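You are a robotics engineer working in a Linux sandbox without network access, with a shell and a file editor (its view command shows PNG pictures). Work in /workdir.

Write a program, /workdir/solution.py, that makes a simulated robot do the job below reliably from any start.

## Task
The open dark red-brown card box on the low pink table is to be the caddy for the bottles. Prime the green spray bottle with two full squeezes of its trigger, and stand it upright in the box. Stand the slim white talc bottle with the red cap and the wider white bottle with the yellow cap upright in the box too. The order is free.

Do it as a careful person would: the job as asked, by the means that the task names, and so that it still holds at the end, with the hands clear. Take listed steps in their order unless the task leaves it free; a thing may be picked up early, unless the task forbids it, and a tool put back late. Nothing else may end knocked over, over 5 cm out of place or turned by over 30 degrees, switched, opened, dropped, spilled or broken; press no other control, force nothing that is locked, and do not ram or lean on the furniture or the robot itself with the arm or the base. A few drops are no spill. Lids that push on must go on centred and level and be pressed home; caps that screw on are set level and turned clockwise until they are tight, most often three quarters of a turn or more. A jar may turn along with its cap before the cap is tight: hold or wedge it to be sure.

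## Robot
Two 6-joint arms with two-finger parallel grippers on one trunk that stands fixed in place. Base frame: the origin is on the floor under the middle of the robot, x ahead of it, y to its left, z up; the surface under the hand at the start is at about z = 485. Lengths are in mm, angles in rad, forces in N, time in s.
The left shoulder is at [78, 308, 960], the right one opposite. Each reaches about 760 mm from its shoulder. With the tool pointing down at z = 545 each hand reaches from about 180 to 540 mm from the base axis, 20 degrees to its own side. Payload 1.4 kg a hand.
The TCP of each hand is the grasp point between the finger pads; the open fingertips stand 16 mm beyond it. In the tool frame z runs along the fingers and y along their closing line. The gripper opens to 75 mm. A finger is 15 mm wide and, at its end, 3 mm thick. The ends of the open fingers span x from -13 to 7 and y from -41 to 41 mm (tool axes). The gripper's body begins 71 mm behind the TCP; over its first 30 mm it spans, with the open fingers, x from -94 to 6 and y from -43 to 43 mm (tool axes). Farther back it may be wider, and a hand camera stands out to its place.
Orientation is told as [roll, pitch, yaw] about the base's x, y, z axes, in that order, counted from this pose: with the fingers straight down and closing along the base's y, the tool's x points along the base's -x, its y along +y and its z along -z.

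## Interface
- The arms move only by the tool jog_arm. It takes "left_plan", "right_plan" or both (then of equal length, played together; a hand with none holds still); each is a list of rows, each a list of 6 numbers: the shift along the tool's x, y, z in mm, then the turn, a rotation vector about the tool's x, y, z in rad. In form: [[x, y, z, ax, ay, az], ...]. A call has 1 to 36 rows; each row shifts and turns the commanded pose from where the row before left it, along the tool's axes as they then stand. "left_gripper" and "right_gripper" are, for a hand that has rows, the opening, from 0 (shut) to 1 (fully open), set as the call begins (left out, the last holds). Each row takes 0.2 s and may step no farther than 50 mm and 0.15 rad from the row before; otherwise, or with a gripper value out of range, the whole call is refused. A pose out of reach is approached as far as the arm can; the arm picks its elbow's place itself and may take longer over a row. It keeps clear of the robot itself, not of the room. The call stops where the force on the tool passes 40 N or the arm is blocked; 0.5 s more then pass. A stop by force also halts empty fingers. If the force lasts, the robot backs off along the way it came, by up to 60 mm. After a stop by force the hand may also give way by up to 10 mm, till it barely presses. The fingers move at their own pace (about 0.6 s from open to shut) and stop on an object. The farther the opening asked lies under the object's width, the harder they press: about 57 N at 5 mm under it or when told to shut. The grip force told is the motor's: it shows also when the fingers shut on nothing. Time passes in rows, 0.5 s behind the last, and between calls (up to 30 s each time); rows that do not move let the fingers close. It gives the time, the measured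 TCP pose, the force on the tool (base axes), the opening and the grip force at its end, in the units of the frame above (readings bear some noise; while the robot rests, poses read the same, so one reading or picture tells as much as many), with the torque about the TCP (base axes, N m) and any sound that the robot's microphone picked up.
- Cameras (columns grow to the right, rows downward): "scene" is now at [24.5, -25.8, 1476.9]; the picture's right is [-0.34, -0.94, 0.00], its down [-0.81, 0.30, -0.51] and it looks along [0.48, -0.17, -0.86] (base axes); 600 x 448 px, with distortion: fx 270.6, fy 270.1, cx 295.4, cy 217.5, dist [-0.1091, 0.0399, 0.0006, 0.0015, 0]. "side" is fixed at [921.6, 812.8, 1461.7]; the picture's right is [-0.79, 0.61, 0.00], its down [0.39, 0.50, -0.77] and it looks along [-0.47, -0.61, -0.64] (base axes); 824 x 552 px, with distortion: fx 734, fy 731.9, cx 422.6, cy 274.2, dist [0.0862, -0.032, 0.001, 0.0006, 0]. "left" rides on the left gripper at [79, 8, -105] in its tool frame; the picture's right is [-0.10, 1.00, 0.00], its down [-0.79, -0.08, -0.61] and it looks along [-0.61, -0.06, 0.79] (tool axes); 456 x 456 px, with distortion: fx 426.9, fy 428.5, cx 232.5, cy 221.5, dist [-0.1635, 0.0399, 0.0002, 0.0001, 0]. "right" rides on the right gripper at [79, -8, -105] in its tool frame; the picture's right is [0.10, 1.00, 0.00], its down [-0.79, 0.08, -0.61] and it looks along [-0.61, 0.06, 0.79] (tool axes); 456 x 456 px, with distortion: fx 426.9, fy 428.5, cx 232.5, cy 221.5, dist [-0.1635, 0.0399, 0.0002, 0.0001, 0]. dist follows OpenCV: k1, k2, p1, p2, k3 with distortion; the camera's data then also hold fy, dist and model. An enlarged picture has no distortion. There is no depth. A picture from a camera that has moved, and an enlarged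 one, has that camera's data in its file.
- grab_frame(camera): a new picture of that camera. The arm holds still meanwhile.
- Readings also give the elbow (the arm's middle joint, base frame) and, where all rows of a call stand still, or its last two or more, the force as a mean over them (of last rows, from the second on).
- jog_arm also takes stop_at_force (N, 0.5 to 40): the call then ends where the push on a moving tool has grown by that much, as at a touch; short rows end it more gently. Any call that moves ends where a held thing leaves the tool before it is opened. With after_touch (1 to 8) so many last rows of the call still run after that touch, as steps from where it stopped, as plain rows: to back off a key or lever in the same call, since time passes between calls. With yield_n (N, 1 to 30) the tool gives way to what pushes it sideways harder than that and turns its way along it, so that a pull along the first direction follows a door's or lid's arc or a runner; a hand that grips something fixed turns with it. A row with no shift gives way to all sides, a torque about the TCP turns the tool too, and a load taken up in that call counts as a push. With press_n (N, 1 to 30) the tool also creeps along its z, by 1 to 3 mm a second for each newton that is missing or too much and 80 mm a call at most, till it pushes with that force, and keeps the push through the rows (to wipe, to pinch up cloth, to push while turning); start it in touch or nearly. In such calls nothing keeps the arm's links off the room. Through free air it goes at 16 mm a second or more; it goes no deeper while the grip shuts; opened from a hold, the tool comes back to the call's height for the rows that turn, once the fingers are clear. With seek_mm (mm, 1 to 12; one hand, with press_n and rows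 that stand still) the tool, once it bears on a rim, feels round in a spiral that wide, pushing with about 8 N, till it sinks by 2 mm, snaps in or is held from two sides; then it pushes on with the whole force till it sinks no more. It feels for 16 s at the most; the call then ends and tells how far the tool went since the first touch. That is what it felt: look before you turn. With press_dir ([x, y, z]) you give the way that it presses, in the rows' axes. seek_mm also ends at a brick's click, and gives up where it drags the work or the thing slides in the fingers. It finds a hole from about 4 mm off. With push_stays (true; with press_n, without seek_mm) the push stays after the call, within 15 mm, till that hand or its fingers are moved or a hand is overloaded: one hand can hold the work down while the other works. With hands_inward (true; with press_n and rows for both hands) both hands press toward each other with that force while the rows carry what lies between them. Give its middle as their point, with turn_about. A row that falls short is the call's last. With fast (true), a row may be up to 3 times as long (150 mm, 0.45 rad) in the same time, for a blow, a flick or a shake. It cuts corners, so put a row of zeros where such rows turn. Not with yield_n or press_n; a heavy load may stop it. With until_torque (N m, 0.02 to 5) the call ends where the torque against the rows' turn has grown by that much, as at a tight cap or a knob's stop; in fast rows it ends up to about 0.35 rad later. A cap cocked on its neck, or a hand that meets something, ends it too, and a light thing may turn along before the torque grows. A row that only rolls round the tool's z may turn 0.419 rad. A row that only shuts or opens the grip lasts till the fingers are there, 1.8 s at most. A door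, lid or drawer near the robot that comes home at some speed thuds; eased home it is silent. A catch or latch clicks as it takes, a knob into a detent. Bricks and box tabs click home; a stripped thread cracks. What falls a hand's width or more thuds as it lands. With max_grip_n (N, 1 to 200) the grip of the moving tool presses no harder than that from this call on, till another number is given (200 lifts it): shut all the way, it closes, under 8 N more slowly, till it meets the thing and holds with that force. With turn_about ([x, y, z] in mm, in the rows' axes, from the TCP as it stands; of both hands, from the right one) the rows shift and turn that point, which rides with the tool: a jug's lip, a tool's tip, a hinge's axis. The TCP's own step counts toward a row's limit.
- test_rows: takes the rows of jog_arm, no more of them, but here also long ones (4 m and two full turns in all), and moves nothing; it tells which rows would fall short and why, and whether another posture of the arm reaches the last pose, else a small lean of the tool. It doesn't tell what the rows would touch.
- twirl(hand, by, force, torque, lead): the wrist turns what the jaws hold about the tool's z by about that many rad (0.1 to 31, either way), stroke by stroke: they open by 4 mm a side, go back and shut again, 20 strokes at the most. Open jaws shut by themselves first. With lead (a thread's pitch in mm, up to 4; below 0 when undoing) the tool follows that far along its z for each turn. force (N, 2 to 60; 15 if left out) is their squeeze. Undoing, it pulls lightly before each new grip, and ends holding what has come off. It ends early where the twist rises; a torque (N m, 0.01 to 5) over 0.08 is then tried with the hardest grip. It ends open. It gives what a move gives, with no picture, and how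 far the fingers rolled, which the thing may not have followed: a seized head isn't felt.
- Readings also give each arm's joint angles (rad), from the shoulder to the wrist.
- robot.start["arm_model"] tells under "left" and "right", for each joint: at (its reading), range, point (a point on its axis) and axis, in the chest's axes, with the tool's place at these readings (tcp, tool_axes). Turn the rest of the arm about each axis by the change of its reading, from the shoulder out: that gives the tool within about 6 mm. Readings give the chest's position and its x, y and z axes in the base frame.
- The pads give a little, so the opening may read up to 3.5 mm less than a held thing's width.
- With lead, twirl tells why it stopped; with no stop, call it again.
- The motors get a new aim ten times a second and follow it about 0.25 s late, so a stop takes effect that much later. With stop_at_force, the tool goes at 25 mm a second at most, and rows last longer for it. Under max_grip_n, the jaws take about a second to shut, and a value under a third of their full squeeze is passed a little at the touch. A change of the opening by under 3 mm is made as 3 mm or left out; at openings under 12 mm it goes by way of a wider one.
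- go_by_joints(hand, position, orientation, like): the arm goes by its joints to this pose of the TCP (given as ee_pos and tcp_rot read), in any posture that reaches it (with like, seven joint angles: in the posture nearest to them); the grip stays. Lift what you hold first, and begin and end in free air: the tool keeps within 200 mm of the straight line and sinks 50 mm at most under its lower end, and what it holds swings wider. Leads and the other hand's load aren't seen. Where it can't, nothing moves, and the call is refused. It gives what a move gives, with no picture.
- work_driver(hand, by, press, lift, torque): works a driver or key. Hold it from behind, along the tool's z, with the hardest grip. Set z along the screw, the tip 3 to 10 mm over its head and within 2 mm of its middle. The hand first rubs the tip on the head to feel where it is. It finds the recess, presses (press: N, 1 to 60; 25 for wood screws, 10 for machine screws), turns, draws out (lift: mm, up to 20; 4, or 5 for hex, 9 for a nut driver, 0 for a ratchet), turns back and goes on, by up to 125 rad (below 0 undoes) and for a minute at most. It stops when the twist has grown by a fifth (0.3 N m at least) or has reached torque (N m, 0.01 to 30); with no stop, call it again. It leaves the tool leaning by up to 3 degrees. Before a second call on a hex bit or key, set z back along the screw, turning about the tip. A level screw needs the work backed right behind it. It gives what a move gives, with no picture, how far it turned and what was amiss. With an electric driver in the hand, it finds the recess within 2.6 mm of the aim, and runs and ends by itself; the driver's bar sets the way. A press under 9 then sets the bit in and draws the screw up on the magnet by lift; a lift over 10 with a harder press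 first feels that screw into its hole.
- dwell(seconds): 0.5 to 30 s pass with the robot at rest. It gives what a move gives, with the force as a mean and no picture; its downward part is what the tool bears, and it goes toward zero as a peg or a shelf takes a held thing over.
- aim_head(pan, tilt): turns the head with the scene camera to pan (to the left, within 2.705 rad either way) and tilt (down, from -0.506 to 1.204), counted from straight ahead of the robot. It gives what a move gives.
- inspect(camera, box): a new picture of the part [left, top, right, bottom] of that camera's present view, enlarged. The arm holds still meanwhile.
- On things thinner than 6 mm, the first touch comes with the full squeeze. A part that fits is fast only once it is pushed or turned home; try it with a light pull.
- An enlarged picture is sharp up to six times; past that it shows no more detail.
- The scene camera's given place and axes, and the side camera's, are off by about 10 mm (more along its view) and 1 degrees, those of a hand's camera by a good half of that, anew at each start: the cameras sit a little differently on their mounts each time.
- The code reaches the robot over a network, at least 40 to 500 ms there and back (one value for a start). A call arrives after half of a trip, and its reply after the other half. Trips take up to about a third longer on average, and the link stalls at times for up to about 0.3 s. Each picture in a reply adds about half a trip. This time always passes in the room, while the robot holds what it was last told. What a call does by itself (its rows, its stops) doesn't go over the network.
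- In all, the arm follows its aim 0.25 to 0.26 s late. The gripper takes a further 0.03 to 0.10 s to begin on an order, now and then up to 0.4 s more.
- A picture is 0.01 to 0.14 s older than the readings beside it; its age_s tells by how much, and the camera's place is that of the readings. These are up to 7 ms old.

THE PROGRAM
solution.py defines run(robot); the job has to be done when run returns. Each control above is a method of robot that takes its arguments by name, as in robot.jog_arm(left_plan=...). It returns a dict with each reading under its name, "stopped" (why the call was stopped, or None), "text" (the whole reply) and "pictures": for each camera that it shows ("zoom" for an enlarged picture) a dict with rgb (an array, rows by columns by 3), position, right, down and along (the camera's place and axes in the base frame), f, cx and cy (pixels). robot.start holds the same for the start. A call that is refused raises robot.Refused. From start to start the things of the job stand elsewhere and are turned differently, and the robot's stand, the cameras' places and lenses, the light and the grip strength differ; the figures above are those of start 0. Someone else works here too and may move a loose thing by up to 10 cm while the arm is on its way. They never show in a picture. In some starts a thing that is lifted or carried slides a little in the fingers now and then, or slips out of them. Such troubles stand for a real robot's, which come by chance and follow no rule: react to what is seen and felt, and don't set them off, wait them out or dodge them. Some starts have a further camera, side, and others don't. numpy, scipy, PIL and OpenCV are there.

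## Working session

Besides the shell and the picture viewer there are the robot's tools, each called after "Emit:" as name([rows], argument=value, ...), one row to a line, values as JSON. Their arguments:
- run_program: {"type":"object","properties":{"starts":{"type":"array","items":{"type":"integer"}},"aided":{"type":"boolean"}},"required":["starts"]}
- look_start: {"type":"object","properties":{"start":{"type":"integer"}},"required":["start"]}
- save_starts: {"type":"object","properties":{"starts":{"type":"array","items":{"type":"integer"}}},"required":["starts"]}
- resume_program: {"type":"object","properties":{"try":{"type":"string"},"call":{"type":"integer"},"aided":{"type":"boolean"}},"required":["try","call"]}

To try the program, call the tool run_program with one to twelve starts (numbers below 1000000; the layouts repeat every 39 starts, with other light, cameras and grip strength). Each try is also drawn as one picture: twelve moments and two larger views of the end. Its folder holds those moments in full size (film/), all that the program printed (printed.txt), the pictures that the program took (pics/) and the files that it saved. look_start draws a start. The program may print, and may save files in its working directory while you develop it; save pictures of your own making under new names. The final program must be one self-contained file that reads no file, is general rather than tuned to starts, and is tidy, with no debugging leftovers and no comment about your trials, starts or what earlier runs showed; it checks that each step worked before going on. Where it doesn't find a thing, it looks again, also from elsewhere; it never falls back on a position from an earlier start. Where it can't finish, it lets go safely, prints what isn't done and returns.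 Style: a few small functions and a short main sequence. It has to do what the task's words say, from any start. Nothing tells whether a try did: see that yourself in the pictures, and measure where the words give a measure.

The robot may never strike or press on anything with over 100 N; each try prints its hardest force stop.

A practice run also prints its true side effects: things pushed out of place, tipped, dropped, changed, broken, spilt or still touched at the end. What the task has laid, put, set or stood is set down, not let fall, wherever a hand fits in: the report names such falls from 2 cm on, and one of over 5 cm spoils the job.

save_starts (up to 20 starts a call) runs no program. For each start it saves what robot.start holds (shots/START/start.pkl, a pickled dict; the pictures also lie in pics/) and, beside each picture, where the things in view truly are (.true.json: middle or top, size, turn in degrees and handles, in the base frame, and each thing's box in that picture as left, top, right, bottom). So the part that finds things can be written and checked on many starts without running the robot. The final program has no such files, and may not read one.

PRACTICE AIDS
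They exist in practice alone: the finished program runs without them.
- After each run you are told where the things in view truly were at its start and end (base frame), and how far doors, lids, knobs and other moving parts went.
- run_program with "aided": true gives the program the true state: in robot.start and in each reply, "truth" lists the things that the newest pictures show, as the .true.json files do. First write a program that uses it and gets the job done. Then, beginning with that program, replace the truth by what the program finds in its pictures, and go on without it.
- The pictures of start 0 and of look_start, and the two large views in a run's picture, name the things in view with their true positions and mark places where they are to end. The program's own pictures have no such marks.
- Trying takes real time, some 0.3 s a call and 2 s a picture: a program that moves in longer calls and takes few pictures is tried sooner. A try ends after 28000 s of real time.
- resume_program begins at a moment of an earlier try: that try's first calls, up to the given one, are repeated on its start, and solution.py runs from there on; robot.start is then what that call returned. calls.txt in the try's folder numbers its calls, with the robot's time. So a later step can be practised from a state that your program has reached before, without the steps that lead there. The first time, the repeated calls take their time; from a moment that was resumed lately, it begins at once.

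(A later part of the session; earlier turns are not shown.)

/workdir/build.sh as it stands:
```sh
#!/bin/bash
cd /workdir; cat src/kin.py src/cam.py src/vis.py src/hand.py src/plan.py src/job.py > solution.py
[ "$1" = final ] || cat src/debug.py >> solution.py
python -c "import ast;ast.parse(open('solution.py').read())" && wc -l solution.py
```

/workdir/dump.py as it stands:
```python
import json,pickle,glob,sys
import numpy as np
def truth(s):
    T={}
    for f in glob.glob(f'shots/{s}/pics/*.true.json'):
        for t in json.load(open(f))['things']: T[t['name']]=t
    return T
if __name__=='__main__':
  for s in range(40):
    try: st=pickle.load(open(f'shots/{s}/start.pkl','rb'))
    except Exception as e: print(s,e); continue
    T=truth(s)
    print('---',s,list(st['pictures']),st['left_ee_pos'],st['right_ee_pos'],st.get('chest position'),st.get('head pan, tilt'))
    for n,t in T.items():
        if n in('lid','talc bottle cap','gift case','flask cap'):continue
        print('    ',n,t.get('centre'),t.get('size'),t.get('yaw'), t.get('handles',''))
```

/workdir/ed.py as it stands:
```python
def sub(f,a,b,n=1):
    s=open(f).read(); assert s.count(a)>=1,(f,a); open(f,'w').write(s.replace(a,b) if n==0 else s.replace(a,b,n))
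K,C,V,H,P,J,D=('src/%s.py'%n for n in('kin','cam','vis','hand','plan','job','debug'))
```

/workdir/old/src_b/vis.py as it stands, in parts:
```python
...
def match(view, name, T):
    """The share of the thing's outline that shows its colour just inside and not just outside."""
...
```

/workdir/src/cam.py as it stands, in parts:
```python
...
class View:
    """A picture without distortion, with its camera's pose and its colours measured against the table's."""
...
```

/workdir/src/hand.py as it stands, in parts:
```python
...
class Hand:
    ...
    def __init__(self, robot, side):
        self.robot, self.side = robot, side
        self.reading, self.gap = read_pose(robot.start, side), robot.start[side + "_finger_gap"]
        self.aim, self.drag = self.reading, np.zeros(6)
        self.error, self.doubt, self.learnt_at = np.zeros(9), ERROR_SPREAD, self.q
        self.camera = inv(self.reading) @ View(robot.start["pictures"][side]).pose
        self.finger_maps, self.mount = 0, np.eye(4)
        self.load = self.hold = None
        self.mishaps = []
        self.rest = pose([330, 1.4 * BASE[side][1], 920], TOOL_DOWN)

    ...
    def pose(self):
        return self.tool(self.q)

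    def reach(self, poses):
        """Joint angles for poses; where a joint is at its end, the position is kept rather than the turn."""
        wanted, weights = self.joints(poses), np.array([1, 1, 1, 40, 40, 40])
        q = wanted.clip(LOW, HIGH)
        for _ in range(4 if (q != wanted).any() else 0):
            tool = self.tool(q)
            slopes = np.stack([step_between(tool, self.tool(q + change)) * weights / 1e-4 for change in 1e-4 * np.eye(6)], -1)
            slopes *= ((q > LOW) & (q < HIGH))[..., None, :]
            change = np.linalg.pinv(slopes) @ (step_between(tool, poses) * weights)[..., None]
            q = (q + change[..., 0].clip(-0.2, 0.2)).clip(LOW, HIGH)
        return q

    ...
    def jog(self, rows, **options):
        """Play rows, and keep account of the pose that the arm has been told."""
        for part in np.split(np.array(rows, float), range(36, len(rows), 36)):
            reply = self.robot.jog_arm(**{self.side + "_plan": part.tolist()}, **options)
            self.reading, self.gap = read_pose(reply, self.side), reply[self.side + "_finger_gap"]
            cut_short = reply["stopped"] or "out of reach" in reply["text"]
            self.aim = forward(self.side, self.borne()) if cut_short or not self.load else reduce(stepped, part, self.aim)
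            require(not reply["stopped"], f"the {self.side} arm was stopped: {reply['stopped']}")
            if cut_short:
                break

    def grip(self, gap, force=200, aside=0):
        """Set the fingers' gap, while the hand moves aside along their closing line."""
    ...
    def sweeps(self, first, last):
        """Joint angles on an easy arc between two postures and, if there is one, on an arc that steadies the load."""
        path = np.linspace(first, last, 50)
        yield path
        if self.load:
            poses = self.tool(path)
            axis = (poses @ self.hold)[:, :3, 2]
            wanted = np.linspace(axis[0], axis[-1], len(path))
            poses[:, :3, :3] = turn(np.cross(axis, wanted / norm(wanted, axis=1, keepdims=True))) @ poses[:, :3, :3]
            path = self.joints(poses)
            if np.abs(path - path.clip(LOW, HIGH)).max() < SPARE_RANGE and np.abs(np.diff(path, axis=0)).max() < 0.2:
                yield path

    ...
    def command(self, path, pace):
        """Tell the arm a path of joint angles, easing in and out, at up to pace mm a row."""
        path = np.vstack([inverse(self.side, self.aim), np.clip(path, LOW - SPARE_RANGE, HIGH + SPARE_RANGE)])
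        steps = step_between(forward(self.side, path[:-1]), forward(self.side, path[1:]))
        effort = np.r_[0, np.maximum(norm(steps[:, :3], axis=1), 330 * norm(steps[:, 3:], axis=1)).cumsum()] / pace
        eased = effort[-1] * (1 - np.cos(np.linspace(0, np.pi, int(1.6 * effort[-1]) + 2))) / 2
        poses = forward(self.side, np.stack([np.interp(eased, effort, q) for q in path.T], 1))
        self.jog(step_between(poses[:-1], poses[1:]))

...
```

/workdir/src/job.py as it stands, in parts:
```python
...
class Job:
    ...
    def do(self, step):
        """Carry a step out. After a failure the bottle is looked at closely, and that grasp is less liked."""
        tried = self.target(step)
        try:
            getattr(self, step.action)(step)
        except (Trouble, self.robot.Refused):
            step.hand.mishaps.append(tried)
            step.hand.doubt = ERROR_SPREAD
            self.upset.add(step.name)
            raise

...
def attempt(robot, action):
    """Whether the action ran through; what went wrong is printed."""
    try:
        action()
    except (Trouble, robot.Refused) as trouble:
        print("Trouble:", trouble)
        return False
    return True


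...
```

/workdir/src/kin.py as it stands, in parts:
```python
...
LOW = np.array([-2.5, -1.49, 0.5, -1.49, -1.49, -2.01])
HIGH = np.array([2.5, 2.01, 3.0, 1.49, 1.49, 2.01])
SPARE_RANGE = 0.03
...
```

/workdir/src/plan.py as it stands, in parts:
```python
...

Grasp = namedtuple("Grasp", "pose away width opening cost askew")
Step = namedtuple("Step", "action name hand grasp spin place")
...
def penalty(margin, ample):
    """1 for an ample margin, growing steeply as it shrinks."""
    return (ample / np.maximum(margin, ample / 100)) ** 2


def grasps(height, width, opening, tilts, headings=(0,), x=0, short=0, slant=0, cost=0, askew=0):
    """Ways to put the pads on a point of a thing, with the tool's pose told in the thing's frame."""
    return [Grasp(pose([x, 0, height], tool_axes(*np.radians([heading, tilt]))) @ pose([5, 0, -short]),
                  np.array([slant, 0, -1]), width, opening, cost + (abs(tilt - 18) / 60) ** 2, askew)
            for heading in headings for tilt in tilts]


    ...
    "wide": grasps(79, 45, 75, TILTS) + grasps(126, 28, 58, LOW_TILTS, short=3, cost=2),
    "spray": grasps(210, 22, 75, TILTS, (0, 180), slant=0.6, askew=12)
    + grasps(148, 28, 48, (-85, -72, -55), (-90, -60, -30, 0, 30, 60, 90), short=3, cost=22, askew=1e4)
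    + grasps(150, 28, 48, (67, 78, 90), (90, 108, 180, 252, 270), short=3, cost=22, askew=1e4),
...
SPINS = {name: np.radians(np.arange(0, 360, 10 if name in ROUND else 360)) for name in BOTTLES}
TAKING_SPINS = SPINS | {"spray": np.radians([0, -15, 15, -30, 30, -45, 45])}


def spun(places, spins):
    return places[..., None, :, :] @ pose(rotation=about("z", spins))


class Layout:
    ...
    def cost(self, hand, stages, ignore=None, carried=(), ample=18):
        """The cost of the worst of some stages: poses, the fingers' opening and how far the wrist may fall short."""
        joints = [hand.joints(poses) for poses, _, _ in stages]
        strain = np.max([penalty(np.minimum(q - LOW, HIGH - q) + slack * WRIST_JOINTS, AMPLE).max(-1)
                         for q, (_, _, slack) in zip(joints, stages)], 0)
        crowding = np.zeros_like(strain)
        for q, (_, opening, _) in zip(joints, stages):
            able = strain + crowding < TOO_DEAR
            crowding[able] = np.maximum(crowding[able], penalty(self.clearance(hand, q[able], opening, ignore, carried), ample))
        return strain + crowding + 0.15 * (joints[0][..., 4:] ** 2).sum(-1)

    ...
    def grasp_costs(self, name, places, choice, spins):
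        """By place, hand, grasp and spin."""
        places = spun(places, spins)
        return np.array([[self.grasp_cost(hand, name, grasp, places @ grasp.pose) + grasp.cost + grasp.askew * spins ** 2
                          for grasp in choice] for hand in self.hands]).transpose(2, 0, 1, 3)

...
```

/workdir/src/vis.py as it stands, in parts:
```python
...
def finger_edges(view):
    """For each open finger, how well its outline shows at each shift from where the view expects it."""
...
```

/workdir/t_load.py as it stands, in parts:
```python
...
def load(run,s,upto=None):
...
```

```bash
cd /workdir && cat src/debug.py t_lee.py t_plan.py brief.sh; cat t_fin3.py
```

```text
# ======== development only
import pickle,time
np.set_printoptions(suppress=True,linewidth=200,precision=1)
_N={'talc':'talc bottle','wide':'micellar water bottle','box':'keepsake box','spray':'water spray bottle','flask':'vacuum flask','posy':'white silk posy'}
class _D: n=0;truth={};t=0;pics=[];calls=0;last=None;trig=None
def _log(*a): open('log.txt','a').write('%4d %5.0f '%(_D.calls,_D.t)+' '.join(str(x) for x in a)+'\n')
def _draw(v,items,tag):
    im=(255*(v.rgb/255.)**.75).astype(np.uint8)
    for n,T,c in items:
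        if n in SHAPES:
            for p in v.project(rim(v,n,T)[0]): cv2.circle(im,tuple(p.round().astype(int).tolist()),1 if c[0]==0 else 0,c,-1)
        else: cv2.polylines(im,[(v.project(outline(v,apply(T,rings((165,80)))))*16).round().astype(np.int32)],True,c,1,cv2.LINE_AA,4)
    _D.n+=1;cv2.putText(im,'%d %s'%(_D.n,tag),(4,16),0,.5,(255,255,0),1)
    cv2.imwrite('v%02d.jpg'%_D.n,im[...,::-1])
class _Robot:
    def __init__(s,r): s.r=r;s.start=r.start;s.Refused=r.Refused
    def __getattr__(s,k):
        def f(**a):
            r=getattr(s.r,k)(**a);_D.calls+=1;_D.t=r.get('t',_D.t) or _D.t
            if k=='jog_arm': _D.last=r
            for t in r.get('truth') or []: _D.truth[t['name']]=t
            if r.get('stopped'): _log('STOPPED',r['stopped'][:90],[(s,r[s+'_ee_pos'],r[s+'_finger_gap']) for s in BASE],[l for l in r['text'].split('\n') if 'sound' in l or 'thud' in l])
            elif 'thud' in r['text'] or 'short' in r['text'] or 'sound' in r['text']: _log('TEXT',[l[:200] for l in r['text'].split('\n') if 'thud' in l or 'short' in l or 'sound' in l])
            if r.get('pictures'): _D.pic=list(r['pictures'].values())[0]
            return r
        return f
def _wrap(cls,name):
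    def deco(g):
        f=getattr(cls,name);setattr(cls,name,lambda *a,**k:g(f,*a,**k))
    return deco
_track=track
def track(view,name,T,spread):
    out=_track(view,name,T,spread);_D.fit=(view,name,T,spread,out);return out
def _err(n,T):
    t=_D.truth.get(_N[n])
    if not t: return '' if upright(T) else 'LEAN %.0f'%np.degrees(np.arccos(T[2,2]))
    c=apply(T,np.array([[-8.3*(n=='spray'),0,{'spray':112,'talc':55,'wide':68}.get(n,0)]]))[0,:2]
    return 'err %s'%(c-t['centre'][:2])+(' yaw %.0f'%((np.degrees(np.arctan2(T[1,0],T[0,0]))-t['yaw']+90)%180-90) if n in('box','spray') else '')+('' if upright(T) else ' LEAN %.0f'%np.degrees(np.arccos(T[2,2])))
def _lean(n):
    a,b=_D.truth.get(_N[n]),_D.truth.get({'talc':'talc bottle cap','wide':'lid','spray':'water spray bottle trigger'}[n])
    if not(a and b): return '?'
    d=np.subtract(b['centre'],a['centre'])
    return 'z %.0f '%(a['centre'][2]-TABLE-{'talc':53,'wide':66,'spray':112}[n])+('%.0f deg'%(np.degrees(np.arctan2(norm(d[:2]),d[2]))-24.5*(n=='spray')))
@_wrap(Hand,'check_hold')
def _(f,h,view):
    H=h.hold;hid=view.hidden.copy();f(h,view);v,n,T0,S,F=_D.fit;hid,view.hidden=view.hidden,hid
    _draw(v,[(n,T0,(255,0,255)),(n,F.pose,(0,255,255))],'hold q%.2f'%F.match)
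    pickle.dump((_D.pic,v.pose,n,T0,S,h.gap,h.load,v.hidden),open('s%02d.pkl'%_D.n,'wb'));view.hidden=hid
    d=step_between(inv(H),inv(F.pose)@h.pose)
    _log(' hold',_D.n,n,'q %.2f m %.1f'%(F.match,F.move@inv(S)@F.move),d[:3],np.degrees(d[3:]),'gap',h.gap)
@_wrap(Hand,'sight')
def _(f,h,name,T,*a,**k):
    R=f(h,name,T,*a,**k)
    v,n,T0,S,(T1,x,c,q)=_D.fit
    _draw(v,[(name,T0,(255,0,255)),(name,T1,(0,255,255))],'%s %s q%.2f'%(h.side,name,q))
    pickle.dump((_D.pic,v.pose,name,T0,S,h.gap,h.load,v.hidden),open('s%02d.pkl'%_D.n,'wb'))
    _log(' sight',_D.n,h.side[0],name,'UNSEEN' if R is None else '','q %.2f m %.1f s %.1f'%(q,x@inv(S)@x,np.sqrt(np.linalg.eigvalsh(c[:2,:2]).max())),x[:3],np.degrees(x[3:]),'E',np.degrees(h.error[:6]),h.error[6:],_err(name,T if R is None else R))
    return R
@_wrap(Job,'overview')
def _(f,j):
    v=f(j);_D.over=(v,_D.pic,dict(_D.truth));return v
@_wrap(Job,'pin_down')
def _(f,j,name,view):
    pic=_D.over[1] if view is _D.over[0] else _D.pic;n=_D.n
    f(j,name,view)
    if _D.n>n:
        _draw(view,[(name,T,(0,255,255)) for T in spot(view,name)],'first '+name);pickle.dump((pic,view.pose,dict(_D.truth),view.hidden),open('n%02d.pkl'%_D.n,'wb'))
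    _log('pin',_D.n,name,name in j.things and (j.things[name][:2,3].round(),_err(name,j.things[name])))
@_wrap(Job,'survey')
def _(f,j):
    f(j);view,pic,truth=_D.over
    _draw(view,[(n,T,(0,255,255)) for n,T in j.things.items()],'map')
    pickle.dump((pic,view.pose,truth,view.hidden),open('n%02d.pkl'%_D.n,'wb'))
    _log('map',_D.n,*['|%s %s %s'%(n,T[:2,3].round(),_err(n,T)) for n,T in j.things.items()])
def _desc(h,T):
    return '%s t%.0f h%.0f z%.0f'%(h.side[0],np.degrees(np.arctan2(-T[2,0],-T[2,2])),np.degrees((np.arctan2(-T[0,1],T[1,1])-np.arctan2(*(T[:3,3]-BASE[h.side])[1::-1])+np.pi)%(2*np.pi)-np.pi),T[2,3]-TABLE)
@_wrap(Job,'next_step')
def _(f,j):
    t=time.process_time();st=f(j)
    _log('STEP %.0fs'%(time.process_time()-t),st and '%s %s %s'%(st.action,st.name,_desc(st.hand,j.target(st))+(' askew %.0f'%np.degrees(np.arctan2(st.spin[1,0],st.spin[0,0])) if st.name=='spray' else '')));return st
@_wrap(Job,'close_in')
def _(f,j,st,**k):
    f(j,st,**k);h,name=st.hand,st.name
    _log(' at',step_between(j.target(st),h.pose)[:3]);_draw(_raw(h),[(name,j.things[name],(0,255,255))],'at')
def _raw(h):
    v=View(h.robot.grab_frame(camera=h.side)['pictures'][h.side]);v.pose=h.pose@h.mount@h.camera;return v
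@_wrap(Hand,'grip')
def _(f,h,gap,*a,**k):
    f(h,gap,*a,**k)
    if gap==0:
        _draw(_raw(h),[],'shut %.1f'%h.gap)
        _log(' grip',h.gap,_D.last[h.side+'_gripper_force'],'trig',_D.truth.get('water spray bottle trigger',{}).get('now'))
@_wrap(Hand,'lower')
def _(f,h,goal,*a,**k):
    tr=[];fo=h.follow
    def g(*a): fo(*a);tr.append('%.0f/%.0f'%(h.pose[2,3]-goal[2,3],_D.last[h.side+'_wrist_force'][2]))
    h.follow=g
    try: r=f(h,goal,*a,**k);tr.append('-> %.0f'%r)
    finally: del h.follow;_log(' lower',_desc(h,goal),*tr,'xy',(h.pose-goal)[:2,3],'gap',h.gap)
    _draw(_raw(h),[],'down');_log(' lean',_lean(h.load));return r
@_wrap(Hand,'follow')
def _(f,h,path,pace):
    f(h,path,pace)
    open('lead.txt','a').write('%d %s %.0f q %s lead %s miss %s\n'%(_D.calls,h.side[0],pace,h.q.round(2).tolist(),(1000*(inverse(h.side,h.aim)-h.q)).round().astype(int).tolist(),step_between(h.tool(path[-1]),h.pose)[:3]))
_way=Layout.way
def _w(L,h,goal):
    t=time.process_time();w=list(_way(L,h,goal));_log('  way',h.side[0],h.load,_desc(h,goal),goal[:2,3].round(),'room',[round(r) for _,r in w],'lean %.0f'%np.degrees(max(h.lean(h.tool(p)).max() for p,_ in w)),'%.1fs'%(time.process_time()-t));return w
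Layout.way=_w
_require=require
def require(c,m):
    if not c: _log('TROUBLE',m)
    _require(c,m)
_run=run
def run(robot):
    _run(_Robot(robot));_log('END')
exec(''.join(open(f'src/{n}.py').read() for n in('kin','cam','vis','hand','plan')))
np.set_printoptions(suppress=True,linewidth=200,precision=0)
rng=np.random.default_rng(0)
pts=[]
for _,p in SHAPES['spray'][2:]:
    i,j=np.triu_indices(len(p),1);pts+=[p[i]*a+p[j]*(1-a) for a in np.linspace(0,1,15)]
pts=np.vstack(pts)
for slant in(.6,0):
  for heading in(0,180):
    print('slant',slant,'heading',heading,TILTS)
    for sk in (0,15,30,37,45):
        o=[]
        for g in grasps(210,22,75,TILTS,(heading,)):
            x,y,z=apply(inv(pose(rotation=about('z',np.radians(sk)))@g.pose),pts).T
            ins=(z<18)&(x>-8-.9*(15-z))&(x<9+slant*(15-z))
            o.append(37.5-abs(y[ins]).max())
        print('  ',sk,np.array(o))
import sys,time
exec(''.join(open(f'src/{n}.py').read() for n in('kin','cam','vis','hand','plan','job')))
import pickle
from dump import truth
np.set_printoptions(suppress=True,linewidth=200,precision=1)
NAMES={'talc':'talc bottle','wide':'micellar water bottle','box':'keepsake box','spray':'water spray bottle','flask':'vacuum flask','posy':'white silk posy'}
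def tpose(T,n):
    if NAMES[n] not in T: return tpose(T,'posy')@pose([-99,167,0])
    t=T[NAMES[n]];P=pose([*t['centre'][:2],TABLE],turn(UP*np.radians(t['yaw'])))
    return P@pose([8.3,0,0]) if n=='spray' else P
class R: start=pickle.load(open('shots/0/start.pkl','rb'))
hands=[Hand(R,s) for s in BASE]
def desc(h,T):
    return '%s t%.0f h%.0f z%.0f'%(h.side[0],np.degrees(np.arctan2(-T[2,0],-T[2,2])),np.degrees((np.arctan2(-T[0,1],T[1,1])-np.arctan2(*(T[:3,3]-BASE[h.side])[1::-1])+np.pi)%(2*np.pi)-np.pi),T[2,3]-TABLE)
def simulate(things,o,rng=None,stowed=(),squeezes=0,spots=None):
    j=Job(R);j.things=things;j.spots=spots or [t[:2,3].copy() for t in things.values()];j.stowed=set(stowed);j.squeezes=squeezes;t0=time.time()
    jit=lambda:np.eye(4) if rng is None else pose([*rng.normal(0,3,2),0],about('z',rng.normal(0,.04)))
    if rng is not None:
        for h in j.hands: h.error=rng.normal(0,1,9)*[.008,.008,.008,.035,.03,.035,12,12,3]
    for it in range(10):
        if not j.left_over(): break
        st=j.next_step()
        if st is None: o+=' FAIL';break
        g=st.grasp;c=j.layout.grasp_cost(st.hand,st.name,g,j.target(st)[None])[0]
        sk=np.degrees(np.arctan2(st.spin[1,0],st.spin[0,0]))
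        o+=' |%s %s %s%s%s%s c%.0f'%(st.action,st.name[0],desc(st.hand,j.target(st))[:-4],' NECK' if st.name=='spray' and g.width==28 else '',' a%.0f'%sk if st.name=='spray' and abs(sk)>1 else '',' V' if j.verge>130 else '',c)
        if st.action=='prime': j.squeezes=2
        else:
            T=st.place if st.action=='shift' else things['box']@st.place
            o+='/%.0f'%j.layout.grasp_cost(st.hand,st.name,g,spun(T,SPINS[st.name])@g.pose).min()
            things[st.name]=T@jit();j.note(st.name,things[st.name])
            if st.action=='stow': j.stowed.add(st.name)
    print(o,'%.0fs'%(time.time()-t0),flush=True)
if __name__=='__main__':
  for s in eval(sys.argv[1]):
    T=truth(s%39);simulate({n:tpose(T,n) for n in NAMES},'%2d'%s,np.random.default_rng(s))
#!/bin/bash
for d in runs/$1_*; do echo "== $d $(tail -1 $d/log.txt)"; grep -E "${2:-TROUBLE|STOPPED|TEXT|UNSEEN}" $d/log.txt | cut -c1-${3:-170} | head -${4:-14}; done
exec(open('t_fin2.py').read().split('for d in sorted')[0])
ims=[]
for d,side,k in (('020_start107','left',3),('020_start107','right',2),('019_start10','right',2),('019_start10','right',7),('020_start100','left',4),('014_start12','right',2),('020_start102','right',2),('019_start28','right',2)):
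        d='runs/'+d;pics=[]
        for f in sorted(glob.glob(d+'/s*.pkl'),key=lambda f:int(re.findall(r's(\d+).pkl',f)[0])):
            pic,P,n,T0,S,gap,load,hid=pickle.load(open(f,'rb'));i=int(re.findall(r's(\d+).pkl',f)[0])
            if gap>73 and re.search(r'sight %d %s '%(i,side[0]),open(d+'/log.txt').read()): pics.append(pic)
        p0=json.load(open(d+'/pics/000_%s.json'%side));p0['rgb']=np.array(Image.open(d+'/pics/000_%s.png'%side).convert('RGB'))
        ms=[];vs=[]
        for p in ([p0]+pics)[:k]:
            v=View(p);v.pose=CAM[side];ms.append(finger_edges(v));vs.append(v.rgb)
        v.pose=mount_correction(v,sum(ms))@v.pose
        im=(255*(np.mean(vs,0)/255)**.6).astype(np.uint8);im=cv2.resize(im,None,fx=2,fy=2)
        for m in([1,1,1],[1,-1,1]):
            for p in v.project(FINGER*m): cv2.circle(im,tuple((2*p+.5).round().astype(int).tolist()),2,(0,255,255),-1)
        ims.append(im[220:600])
Image.fromarray(np.vstack([np.hstack(ims[i:i+2]) for i in(0,2,4,6)])).save('pics/z.png')
```

```bash
cd /workdir && export OMP_NUM_THREADS=1 && python t_lee.py; grep -h "TEXT" runs/020*/log.txt | cut -c1-330 | head -20
```

```text
slant 0.6 heading 0 (-60, -45, -30, -15, 0, 15, 30, 40, 50, 60, 70)
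   0 [26. 26. 26. 26. 26. 26. 26. 26. 26. 26. 26.]
   15 [17. 17. 17. 18. 18. 16. 16. 16. 16. 16. 16.]
   30 [ 8.  9.  9. 10.  7.  6.  3.  3.  3.  3.  3.]
   37 [ 5.  6.  6.  6.  3. -0. -3. -3. -3. -3. -3.]
   45 [ 2.  2.  3. -1. -1. -8. -8. -8. -8. -8. -8.]
slant 0.6 heading 180 (-60, -45, -30, -15, 0, 15, 30, 40, 50, 60, 70)
   0 [26. 26. 26. 26. 26. 26. 26. 26. 26. 26. 26.]
   15 [16. 16. 16. 16. 19. 18. 17. 17. 17. 17. 16.]
   30 [ 3.  3.  3.  6.  8. 10.  9.  9.  9.  8.  8.]
   37 [-3. -3. -3.  0.  3.  6.  6.  6.  5.  5.  4.]
   45 [-8. -8. -8. -8. -1.  2.  3.  2.  2.  2.  1.]
slant 0 heading 0 (-60, -45, -30, -15, 0, 15, 30, 40, 50, 60, 70)
   0 [26. 26. 26. 26. 26. 26. 26. 26. 26. 26. 26.]
   15 [17. 17. 17. 18. 20. 21. 20. 18. 16. 16. 16.]
   30 [ 8.  9.  9. 10. 12. 14. 11.  7.  6.  4.  3.]
   37 [ 5.  6.  6.  7.  9. 11.  6.  3.  3. -3. -3.]
   45 [ 2.  2.  2.  4.  4.  4. -1. -1. -6. -8. -8.]
slant 0 heading 180 (-60, -45, -30, -15, 0, 15, 30, 40, 50, 60, 70)
   0 [26. 26. 26. 26. 26. 26. 26. 26. 26. 26. 26.]
   15 [16. 16. 16. 16. 19. 21. 20. 19. 19. 18. 17.]
   30 [ 3.  3.  3.  6.  8. 13. 13. 12. 10. 10.  9.]
   37 [-3. -3. -3.  0.  3.  8.  9.  8.  7.  7.  6.]
   45 [-8. -8. -8. -8. -1.  2.  5.  4.  4.  3.  3.]
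 201   356 TEXT ["left hand out of reach, approached as far as the arm can: row 5 (row 5: the arm would meet the robot's body; short by 7.0 mm and 0.0 rad)"]
 202   357 TEXT ["left hand out of reach, approached as far as the arm can: row 2 (row 2: the arm would meet the robot's body; short by 6.0 mm and 0.0 rad)"]
 203   358 TEXT ["left hand out of reach, approached as far as the arm can: row 2 (row 2: the arm would meet the robot's body; short by 6.0 mm and 0.0 rad)"]
 204   359 TEXT ["left hand out of reach, approached as far as the arm can: row 2 (row 2: the arm would meet the robot's body; short by 6.0 mm and 0.0 rad)"]
 205   360 TEXT ["left hand out of reach, approached as far as the arm can: row 2 (row 2: the arm would meet the robot's body; short by 6.0 mm and 0.0 rad)"]
 206   361 TEXT ["left hand out of reach, approached as far as the arm can: row 2 (row 2: the arm would meet the robot's body; short by 6.0 mm and 0.0 rad)"]
   2     6 TEXT ['left hand out of reach, approached as far as the arm can: row 3 (row 3: joint 4 at its end (1 is at the shoulder); short by 7.0 mm and 0.035 rad)']
   3     7 TEXT ['left hand out of reach, approached as far as the arm can: row 2 (row 2: joint 4 at its end (1 is at the shoulder); short by 4.0 mm and 0.035 rad)']
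   4     8 TEXT ['left hand out of reach, approached as far as the arm can: row 2 (row 2: joint 4 at its end (1 is at the shoulder); short by 5.0 mm and 0.035 rad)']
   5     9 TEXT ['left hand out of reach, approached as far as the arm can: row 2 (row 2: joint 4 at its end (1 is at the shoulder); short by 6.0 mm and 0.035 rad)']
   6    10 TEXT ['left hand out of reach, approached as far as the arm can: row 2 (row 2: joint 4 at its end (1 is at the shoulder); short by 6.0 mm and 0.035 rad)']
   7    11 TEXT ['left hand out of reach, approached as far as the arm can: row 2 (row 2: joint 4 at its end (1 is at the shoulder); short by 5.0 mm and 0.035 rad)']
 192   348 TEXT ['heard: thud, thud, thud']
```

```bash
cd /workdir && head -30 runs/020_start101/log.txt | cut -c1-260; head -12 runs/020_start101/lead.txt
```

```text
   0     0   way l None l t-0 h-24 z435 [330. 420.] room [-63, 98, 95] lean 0 0.1s
   2     6 TEXT ['left hand out of reach, approached as far as the arm can: row 3 (row 3: joint 4 at its end (1 is at the shoulder); short by 7.0 mm and 0.035 rad)']
   3     7 TEXT ['left hand out of reach, approached as far as the arm can: row 2 (row 2: joint 4 at its end (1 is at the shoulder); short by 4.0 mm and 0.035 rad)']
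   4     8 TEXT ['left hand out of reach, approached as far as the arm can: row 2 (row 2: joint 4 at its end (1 is at the shoulder); short by 5.0 mm and 0.035 rad)']
   5     9 TEXT ['left hand out of reach, approached as far as the arm can: row 2 (row 2: joint 4 at its end (1 is at the shoulder); short by 6.0 mm and 0.035 rad)']
   6    10 TEXT ['left hand out of reach, approached as far as the arm can: row 2 (row 2: joint 4 at its end (1 is at the shoulder); short by 6.0 mm and 0.035 rad)']
   7    11 TEXT ['left hand out of reach, approached as far as the arm can: row 2 (row 2: joint 4 at its end (1 is at the shoulder); short by 5.0 mm and 0.035 rad)']
   7    11 TROUBLE the left hand doesn't get where it should
   7    11   way l None l t-0 h-24 z435 [330. 420.] room [154, 95, 95] lean 0 0.0s
   8    15 TROUBLE the left hand doesn't get where it should
   8    15   way l None l t-0 h-24 z435 [330. 420.] room [92, 92, 95] lean 0 0.0s
   9    16   way r None r t-0 h24 z435 [ 330. -420.] room [-64, 160, 95] lean 0 0.1s
  14    25   way l None l t30 h-12 z190 [ 443. -130.] room [96, 74, 82] lean 0 0.1s
  17    34  sight 1 l box  q 0.90 m 12.7 s 1.0 [ -2.4 -36.8  43.2] [-8.2 -2.2  1.7] E [0.  0.4 0.8 6.5 3.1 2.5] [ 23.3 -16.8   1.1] 
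  17    34   way l None l t-0 h-24 z435 [330. 420.] room [81, 66, 82] lean 0 0.1s
  19    43   way r None r t10 h-51 z163 [ 491. -252.] room [98, 70, 87] lean 0 0.1s
  22    48  sight 2 r box  q 0.63 m 1.1 s 0.8 [ 2.9 10.2 -3.4] [ 0.8 -0.6 -2.5] E [ 0.  -0.2 -0.1  0.6 -0.5 -1.8] [-0.8 -6.8  1.6] 
  22    48   way r None r t-30 h-37 z395 [ 271. -214.] room [84, 68, 80] lean 0 0.2s
  25    54 pin 2 flask False
  25    54   way r None r t-30 h0 z395 [ 243. -300.] room [81, 63, 63] lean 0 0.1s
1 l 21 q [-0.56, 0.63, 0.92, 1.37, -0.0, -0.56] lead [3, -10, -4, 4, -5, -4] miss [-23.9 -14.2   5.3]
2 l 14 q [-0.56, 0.62, 0.93, 1.38, -0.0, -0.57] lead [-1, -10, -2, 4, -2, -4] miss [-21.  -13.1   1.2]
3 l 14 q [-0.56, 0.6, 0.96, 1.38, -0.0, -0.57] lead [-3, 2, -4, 4, 1, 2] miss [-14.5  -9.8   2.9]
4 l 14 q [-0.56, 0.6, 0.97, 1.38, -0.0, -0.57] lead [-3, 10, -4, 4, 5, 4] miss [-13.5  -8.6   3.4]
5 l 14 q [-0.56, 0.6, 0.99, 1.39, -0.0, -0.57] lead [-3, 10, -4, 4, 5, 4] miss [-9.3 -5.9  6.7]
6 l 14 q [-0.56, 0.59, 1.0, 1.39, -0.0, -0.57] lead [-3, 10, -4, 4, 5, 4] miss [-5.8 -4.   5.2]
7 l 40 q [-0.56, 0.58, 1.01, 1.39, -0.0, -0.57] lead [3, -10, 4, -4, 5, 4] miss [ -66.9 -359.1    5. ]
8 l 40 q [0.41, 0.23, 1.69, 1.31, 0.12, 0.41] lead [3, -10, 4, -4, 5, 4] miss [ 38.6  22.2 -37.9]
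9 l 40 q [0.37, 0.27, 1.75, 1.12, -0.0, 0.36] lead [-3, 10, 4, -4, -5, -4] miss [-0.6 -0.3 -0.7]
10 r 21 q [-0.03, 0.52, 1.1, 1.5, -0.01, -0.04] lead [2, -10, -4, 4, 0, 1] miss [-0.3 -0.2  1.4]
11 r 40 q [-0.29, 0.55, 1.04, 1.48, -0.0, -0.29] lead [-3, 10, -4, -4, 5, -4] miss [ 0.5 -1.3 -0.2]
12 r 40 q [-0.37, 0.27, 1.75, 1.13, -0.0, -0.36] lead [-3, -10, 4, -4, 5, -4] miss [-0.1 -0.5 -2.7]
```

```bash
cd /workdir && python -c "
import pickle,numpy as np
for s in (0,1,2,200,201):
    st=pickle.load(open(f'shots/{s}/start.pkl','rb'))
    print(s,[(j['at'],j['range']) for j in st['arm_model']['left']['joints']] if 'joints' in st['arm_model']['left'] else st['arm_model']['left'])
"; grep -h "at its end" runs/0[12]*/log.txt | sed 's/.*TEXT//' | sed 's/row [0-9]*//g; s/short by.*//' | sort | uniq -c
```

```text
0 {'at': [-0.41452, 0.7552, 0.0, 1.76104, 0.63652, 1.58144, -0.40893], 'range': [[-2.58309, 3.01942], [-1.53589, 2.05949], [0.0, 0.0], [0.03491, 3.05433], [-1.53589, 1.53589], [0.03491, 3.10669], [-2.05949, 2.05949]], 'point': [[60.0, 300.0, -40.9], [78.3, 308.0, 0.0], [78.3, 308.0, 0.0], [243.9, 380.9, 192.2], [419.7, 458.3, 28.7], [455.1, 473.9, -45.7], [418.5, 458.2, -80.6]], 'axis': [[0.0, 0.0, -1.0], [-0.4028, 0.9153, 0.0], [0.0, 0.0, 0.0], [-0.4028, 0.9153, 0.0], [-0.4028, 0.9153, 0.0], [0.9152, 0.4028, -0.0111], [0.0145, -0.0053, 0.9999]], 'slides': [False, False, False, False, False, False, False], 'tcp': [372.6, 458.6, -210.9], 'tool_axes': [[-0.9999, -0.0057, 0.0144], [-0.0056, 1.0, 0.0054], [-0.0145, 0.0053, -0.9999]]}
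1 {'at': [0.4653, 0.59952, 0.0, 1.60483, 0.92817, 1.57778, 0.46181], 'range': [[-2.58309, 3.01942], [-1.53589, 2.05949], [0.0, 0.0], [0.03491, 3.05433], [-1.53589, 1.53589], [0.03491, 3.10669], [-2.05949, 2.05949]], 'point': [[60.0, 300.0, -40.9], [77.9, 291.0, 0.0], [77.9, 291.0, 0.0], [211.0, 224.2, 218.0], [419.2, 119.6, 121.3], [455.1, 101.6, 47.6], [420.2, 119.4, 12.0]], 'axis': [[0.0, 0.0, -1.0], [0.4487, 0.8937, 0.0], [0.0, 0.0, 0.0], [0.4487, 0.8937, 0.0], [0.4487, 0.8937, 0.0], [0.8936, -0.4487, 0.009], [-0.0111, -0.0022, 0.9999]], 'slides': [False, False, False, False, False, False, False], 'tcp': [377.6, 119.9, -119.5], 'tool_axes': [[-0.9999, 0.0035, -0.0111], [0.0035, 1.0, 0.0022], [0.0111, 0.0022, -0.9999]]}
2 {'at': [0.28117, 0.73688, 0.0, 1.63223, 0.76114, 1.57778, 0.28047], 'range': [[-2.58309, 3.01942], [-1.53589, 2.05949], [0.0, 0.0], [0.03491, 3.05433], [-1.53589, 1.53589], [0.03491, 3.10669], [-2.05949, 2.05949]], 'point': [[60.0, 300.0, -40.9], [79.2, 294.4, 0.0], [79.2, 294.4, 0.0], [249.6, 245.2, 195.5], [455.2, 185.8, 61.9], [494.0, 174.6, -11.6], [456.5, 185.7, -47.4]], 'axis': [[0.0, 0.0, -1.0], [0.2776, 0.9607, 0.0], [0.0, 0.0, 0.0], [0.2776, 0.9607, 0.0], [0.2776, 0.9607, 0.0], [0.9606, -0.2775, 0.0114], [-0.0129, -0.0035, 0.9999]], 'slides': [False, False, False, False, False, False, False], 'tcp': [414.2, 186.2, -178.9], 'tool_axes': [[-0.9999, 0.0008, -0.0129], [0.0008, 1.0, 0.0035], [0.0129, 0.0035, -0.9999]]}
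200 {'at': [0.24592, 0.57962, 0.0, 1.77378, 0.77772, 1.57848, 0.24696], 'range': [[-2.58309, 3.01942], [-1.53589, 2.05949], [0.0, 0.0], [0.03491, 3.05433], [-1.53589, 1.53589], [0.03491, 3.10669], [-2.05949, 2.05949]], 'point': [[60.0, 300.0, -40.9], [79.4, 295.1, 0.0], [79.4, 295.1, 0.0], [219.6, 259.9, 220.9], [429.2, 207.3, 90.7], [468.3, 197.5, 17.1], [430.4, 207.3, -18.6]], 'axis': [[0.0, 0.0, -1.0], [0.2434, 0.9699, 0.0], [0.0, 0.0, 0.0], [0.2434, 0.9699, 0.0], [0.2434, 0.9699, 0.0], [0.9699, -0.2434, 0.0107], [-0.0122, -0.0048, 0.9999]], 'slides': [False, False, False, False, False, False, False], 'tcp': [388.0, 207.9, -150.1], 'tool_axes': [[-0.9999, -0.0011, -0.0122], [-0.0012, 1.0, 0.0048], [0.0122, 0.0048, -0.9999]]}
201 {'at': [0.69866, 0.63705, 0.0, 1.5509, 0.94161, 1.57149, 0.69482], 'range': [[-2.58309, 3.01942], [-1.53589, 2.05949], [0.0, 0.0], [0.03491, 3.05433], [-1.53589, 1.53589], [0.03491, 3.10669], [-2.05949, 2.05949]], 'point': [[60.0, 300.0, -40.9], [75.3, 287.1, 0.0], [75.3, 287.1, 0.0], [195.5, 186.1, 212.2], [375.1, 35.3, 119.3], [406.1, 9.3, 45.8], [376.2, 34.5, 10.1]], 'axis': [[0.0, 0.0, -1.0], [0.6431, 0.7657, 0.0], [0.0, 0.0, 0.0], [0.6431, 0.7657, 0.0], [0.6431, 0.7657, 0.0], [0.7657, -0.6431, 0.0119], [-0.0096, 0.0071, 0.9999]], 'slides': [False, False, False, False, False, False, False], 'tcp': [333.4, 33.7, -121.4], 'tool_axes': [[-0.9999, 0.0037, -0.0096], [0.0037, 1.0, -0.0071], [0.0096, -0.0071, -0.9999]]}
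     16  ['left hand out of reach, approached as far as the arm can:  (: joint 4 at its end (1 is at the shoulder); 
      1  ['right hand out of reach, approached as far as the arm can:  (: joint 4 at its end (1 is at the shoulder); 
```

```bash
cd /workdir && for f in $(grep -l "at its end" runs/0[12]*/log.txt); do echo "== $f"; d=$(dirname $f); for n in $(grep "at its end" $f | awk '{print $1}' | head -3); do grep "^$n \|^$((n-1)) " $d/lead.txt 2>/dev/null| cut -c1-120; done; grep -o "sight [0-9]* [lr] .* E .*" $f | sed 's/q .* E/E/' | tail -n 4 | cut -c1-120; done; echo; python - <<'E'
import glob,re,numpy as np
# extreme q4 readings reached with last E per hand
for d in sorted(glob.glob('runs/0[12]*')):
    try: L=open(d+'/lead.txt').read().split('\n');G=open(d+'/log.txt').read()
    except: continue
    for s in 'lr':
        q=[eval(re.search(r'q (\[.*?\])',l).group(1)) for l in L if re.match(r'\d+ %s '%s,l)]
        E=re.findall(r'sight \d+ %s .* E \[(.*?)\]'%s,G)
        if not q or not E: continue
        E=np.radians(np.median([[float(x) for x in e.split()] for e in E],0));q=np.array(q)
        m=np.r_[q[:,3].max(),q[:,3].min(),np.abs(q[:,4]).max()]
        t=np.r_[(q+E)[:,3].max(),(q+E)[:,3].min(),np.abs((q+E)[:,4]).max()]
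        if np.abs(m).max()>1.42 or np.abs(t).max()>1.45: print(d,s,'read',m.round(2),'true',t.round(2),'END' if s+('eft' if s=='l' else 'ight')+' hand out of reach' in G and 'at its end' in G else '')
E
```

```text
== runs/013_start4/log.txt
sight 90 l spray  E [-0.6  0.7 -0.2  0.4  0.1 -0.6] [2.8 5.4 2.1] err [-1.3  3.7] yaw -0
sight 94 l box  E [-0.7  0.4 -0.4  0.7 -0.4 -0.6] [2.5 5.7 1.7] err [-2.5  1.9] yaw -0
sight 96 l spray  E [-0.7  0.5 -0.3  0.3 -0.6 -0.7] [2.3 5.6 1.2] err [-0.5  0.2] yaw -1
sight 97 l talc  E [-0.7  0.5 -0.3  0.4 -0.8 -0.7] [2.6 6.  1. ] err [ 2.2 -5.4]
== runs/013_start7/log.txt
sight 92 r spray  E [ 1.  -0.  -2.7 -2.8  0.1 -0.7] [-15.2 -14.7   0.9] err [ 3.6 -4. ] yaw 1
sight 93 r spray  E [ 1.   0.3 -2.6 -2.8  0.1 -0.5] [-15.  -14.    0.2] err [ 3.7 -4.8] yaw 1
sight 97 r box  E [ 1.   0.3 -2.6 -2.8  0.7 -0.2] [-14.7 -14.6   0.4] err [ 9.9 -2.9] yaw 2
sight 99 r spray  E [ 1.   0.1 -2.7 -2.6  0.3 -0.6] [-13.7 -13.8   2.1] err [11.7 -3.1] yaw 1
== runs/020_start101/log.txt
1 l 21 q [-0.56, 0.63, 0.92, 1.37, -0.0, -0.56] lead [3, -10, -4, 4, -5, -4] miss [-23.9 -14.2   5.3]
2 l 14 q [-0.56, 0.62, 0.93, 1.38, -0.0, -0.57] lead [-1, -10, -2, 4, -2, -4] miss [-21.  -13.1   1.2]
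2 l 14 q [-0.56, 0.62, 0.93, 1.38, -0.0, -0.57] lead [-1, -10, -2, 4, -2, -4] miss [-21.  -13.1   1.2]
3 l 14 q [-0.56, 0.6, 0.96, 1.38, -0.0, -0.57] lead [-3, 2, -4, 4, 1, 2] miss [-14.5  -9.8   2.9]
3 l 14 q [-0.56, 0.6, 0.96, 1.38, -0.0, -0.57] lead [-3, 2, -4, 4, 1, 2] miss [-14.5  -9.8   2.9]
4 l 14 q [-0.56, 0.6, 0.97, 1.38, -0.0, -0.57] lead [-3, 10, -4, 4, 5, 4] miss [-13.5  -8.6   3.4]
sight 1 l box  E [0.  0.4 0.8 6.5 3.1 2.5] [ 23.3 -16.8   1.1] 
sight 2 r box  E [ 0.  -0.2 -0.1  0.6 -0.5 -1.8] [-0.8 -6.8  1.6] 

runs/014_start12 l read [ 1.43 -1.31  0.92] true [ 1.48 -1.26  0.92] 
runs/014_start20 l read [ 1.5  -1.41  0.83] true [ 1.52 -1.39  0.83] 
runs/014_start20 r read [ 1.32 -1.46  0.95] true [ 1.39 -1.39  0.91] 
runs/014_start22 l read [ 1.49 -1.07  1.36] true [ 1.5  -1.06  1.37] 
runs/014_start37 l read [ 1.45 -0.54  0.4 ] true [ 1.41 -0.58  0.37] 
runs/014_start4 l read [ 1.5  -0.74  1.27] true [ 1.52 -0.72  1.26] 
runs/014_start4 r read [1.5  0.34 0.52] true [1.55 0.39 0.48] 
runs/014_start9 r read [1.52 0.09 1.09] true [1.48 0.05 1.1 ] 
runs/016_start10 l read [ 1.42 -1.49  1.28] true [ 1.45 -1.46  1.28] 
runs/016_start12 l read [ 1.43 -1.52  1.15] true [ 1.48 -1.47  1.15] 
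runs/016_start17 r read [ 1.26 -1.45  1.19] true [ 1.29 -1.42  1.18] 
runs/016_start28 l read [ 1.39 -1.45  1.37] true [ 1.39 -1.45  1.38] 
runs/016_start31 l read [ 1.49 -1.5   0.83] true [ 1.51 -1.48  0.84] 
runs/016_start31 r read [ 1.5  -0.96  1.2 ] true [ 1.51 -0.95  1.22] 
runs/016_start37 l read [ 1.49 -0.64  1.38] true [ 1.46 -0.67  1.36] 
runs/019_start10 l read [ 1.49 -1.5   1.27] true [ 1.52 -1.47  1.28] 
runs/019_start28 l read [ 1.56 -1.5   1.5 ] true [ 1.57 -1.49  1.51] 
runs/019_start29 l read [ 1.49 -1.42  0.69] true [ 1.4  -1.51  0.66] 
runs/019_start29 r read [1.5  0.89 0.32] true [1.51 0.9  0.29] 
runs/019_start34 l read [ 1.49 -1.52  0.65] true [ 1.51 -1.5   0.68] 
runs/019_start34 r read [ 1.48 -0.61  0.99] true [ 1.44 -0.65  1.01] 
runs/019_start7 r read [ 1.51 -0.3   0.72] true [ 1.46 -0.35  0.71] 
runs/020_start100 l read [ 1.48 -1.43  1.29] true [ 1.5  -1.41  1.26] 
runs/020_start100 r read [ 1.47 -1.03  0.63] true [ 1.52 -0.98  0.65] 
runs/020_start101 l read [1.39 0.32 0.12] true [1.5  0.43 0.17] END
runs/020_start101 r read [1.5  0.42 0.23] true [1.51 0.43 0.22] 
runs/020_start102 l read [1.46 0.44 0.21] true [1.45 0.43 0.15] 
runs/020_start102 r read [ 1.49 -1.07  1.2 ] true [ 1.55 -1.01  1.23] 
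runs/020_start103 l read [ 1.5  -1.23  1.36] true [ 1.51 -1.22  1.36] 
runs/020_start103 r read [ 1.5  -0.25  0.87] true [ 1.54 -0.21  0.86] 
runs/020_start104 l read [ 1.52 -1.17  1.38] true [ 1.57 -1.12  1.36] 
runs/020_start104 r read [1.44 0.71 0.32] true [1.48 0.75 0.31] 
runs/020_start106 l read [ 1.5  -1.5   1.36] true [ 1.51 -1.49  1.37] 
runs/020_start106 r read [1.46 0.64 0.33] true [1.4  0.58 0.36] 
runs/020_start107 l read [ 1.5  -0.48  0.06] true [ 1.39 -0.59  0.06] 
runs/020_start107 r read [1.46 0.77 0.32] true [1.47 0.78 0.29] 
```

```bash
cd /workdir && cp -r src old/src_021 && python - <<'E'
from ed import *
# 1. seed the finger maps with the start picture
sub(H,'''        self.camera = inv(self.reading) @ View(robot.start["pictures"][side]).pose
        self.finger_maps, self.mount = 0, np.eye(4)
''','''        self.low, self.high = LOW, HIGH
        view = View(robot.start["pictures"][side])
        self.camera = view.pose = inv(self.reading) @ view.pose
        self.finger_maps, self.mount = finger_edges(view), np.eye(4)
''')
# 3. joint ranges
sub(H,'q = wanted.clip(LOW, HIGH)','q = wanted.clip(self.low, self.high)')
sub(H,'((q > LOW) & (q < HIGH))','((q > self.low) & (q < self.high))')
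sub(H,'.clip(-0.2, 0.2)).clip(LOW, HIGH)','.clip(-0.2, 0.2)).clip(self.low, self.high)')
sub(H,'''            if np.abs(path - path.clip(LOW, HIGH)).max() < SPARE_RANGE and np.abs(np.diff(path, axis=0)).max() < 0.2:''',
'''            if self.margins(path).min() > -SPARE_RANGE and np.abs(np.diff(path, axis=0)).max() < 0.2:''')
sub(H,'np.clip(path, LOW - SPARE_RANGE, HIGH + SPARE_RANGE)','np.clip(path, self.low - SPARE_RANGE, self.high + SPARE_RANGE)')
sub(H,'''    def reach(self, poses):''','''    def margins(self, q):
        return np.minimum(q - self.low, self.high - q)

    def note_ends(self, text):
        """A joint whose reading is off meets its end early; from then on it is kept short of that."""
        q, ended = self.q, np.array([f"joint {number} at its end" in text for number in range(1, 7)])
        self.low = np.where(ended & (q < LOW + 0.25), q + SPARE_RANGE, self.low)
        self.high = np.where(ended & (q > HIGH - 0.25), q - SPARE_RANGE, self.high)

    def reach(self, poses):''')
sub(H,'''            if cut_short:
                break
''','''            if cut_short:
                self.note_ends(reply["text"])
                break
''')
sub(P,'penalty(np.minimum(q - LOW, HIGH - q) + slack','penalty(hand.margins(q) + slack')
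# 2. leeway
sub(P,'"pose away width opening cost askew"','"pose away width opening cost overhang"')
sub(P,'cost=0, askew=0):','cost=0, overhang=0):')
sub(P,'/ 60) ** 2, askew)','/ 60) ** 2, overhang)')
sub(P,'slant=0.6, askew=12)','slant=0.6, overhang=40)')
sub(P,'askew=1e4','overhang=400',0)
sub(P,'[0, -15, 15, -30, 30, -45, 45]','[0, -15, 15, -28, 28, -37, 37, -44, 44]')
sub(P,'''def spun(places, spins):''','''def askew_cost(grasp, spins):
    """The spray's head leaves the fingers the less room the more askew they come, above all from its nozzle's side."""
    overhang = grasp.overhang * (1 + 0.35 * grasp.pose[0, 2].clip(-0.5, 0.5))
    return penalty(26.5 - overhang * np.abs(np.sin(spins)), 16)


def spun(places, spins):''')
sub(P,'grasp.askew * spins ** 2','askew_cost(grasp, spins)')
# 4.
sub(J,'except (Trouble, self.robot.Refused):','except (Trouble, ValueError, self.robot.Refused):')
sub(J,'except (Trouble, robot.Refused) as trouble:','except (Trouble, ValueError, robot.Refused) as trouble:')
E
export OMP_NUM_THREADS=1; ./build.sh; (python t_plan.py "[7,17,31,28]" > p0.txt &  python t_plan.py "[10,29,32,106]" > p1.txt; wait); cat p0.txt p1.txt
```

```text
1325 solution.py
 7 |stow w r t30 h-20 c0/1 |stow t r t40 h-15 c0/3 |prime s l t78 h50  c0 |stow s l t50 h-5  a37 c4/2 13s
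17 |stow w r t50 h-85 c1/3 |stow t r t40 h-19 c0/1 |prime s r t78 h-13  c0 |stow s r t70 h42  a-37 c15/1 29s
31 |stow w r t40 h82 c1/2 |stow t l t70 h-45 c1/5 |shift s l t67 h15  NECK c1/1 |shift s r t40 h25  c1/1 |prime s r t78 h-33  c1 |stow s r t40 h57  c1/1 125s
28 |stow w l t40 h-25 c0/1 |stow t l t50 h-46 c0/2 |prime s l t78 h61  c1 |stow s l t50 h-1  a28 c1/1 14s
10 |stow w l t40 h-1 c0/1 |stow t l t40 h-1 c1/1 |prime s l t78 h30  c0 |stow s l t67 h28  NECK c0/2 102s
29 |stow t l t40 h-37 c0/1 |stow w r t30 h-44 c0/2 |shift s l t67 h31  NECK c1/0 |prime s l t-63 h109  c1 |stow s l t-15 h35  a15 c1/1 96s
32 |stow w r t50 h8 c0/1 |stow t r t30 h100 c3/1 |prime s l t78 h23  c0 |shift s l t67 h22  NECK c1/1 |stow s r t30 h33  c1/1 80s
106 |stow w l t40 h-25 c0/1 |stow t l t60 h-46 c0/3 |prime s l t78 h61  c1 |stow s l t50 h-1  a28 c1/1 12s
```

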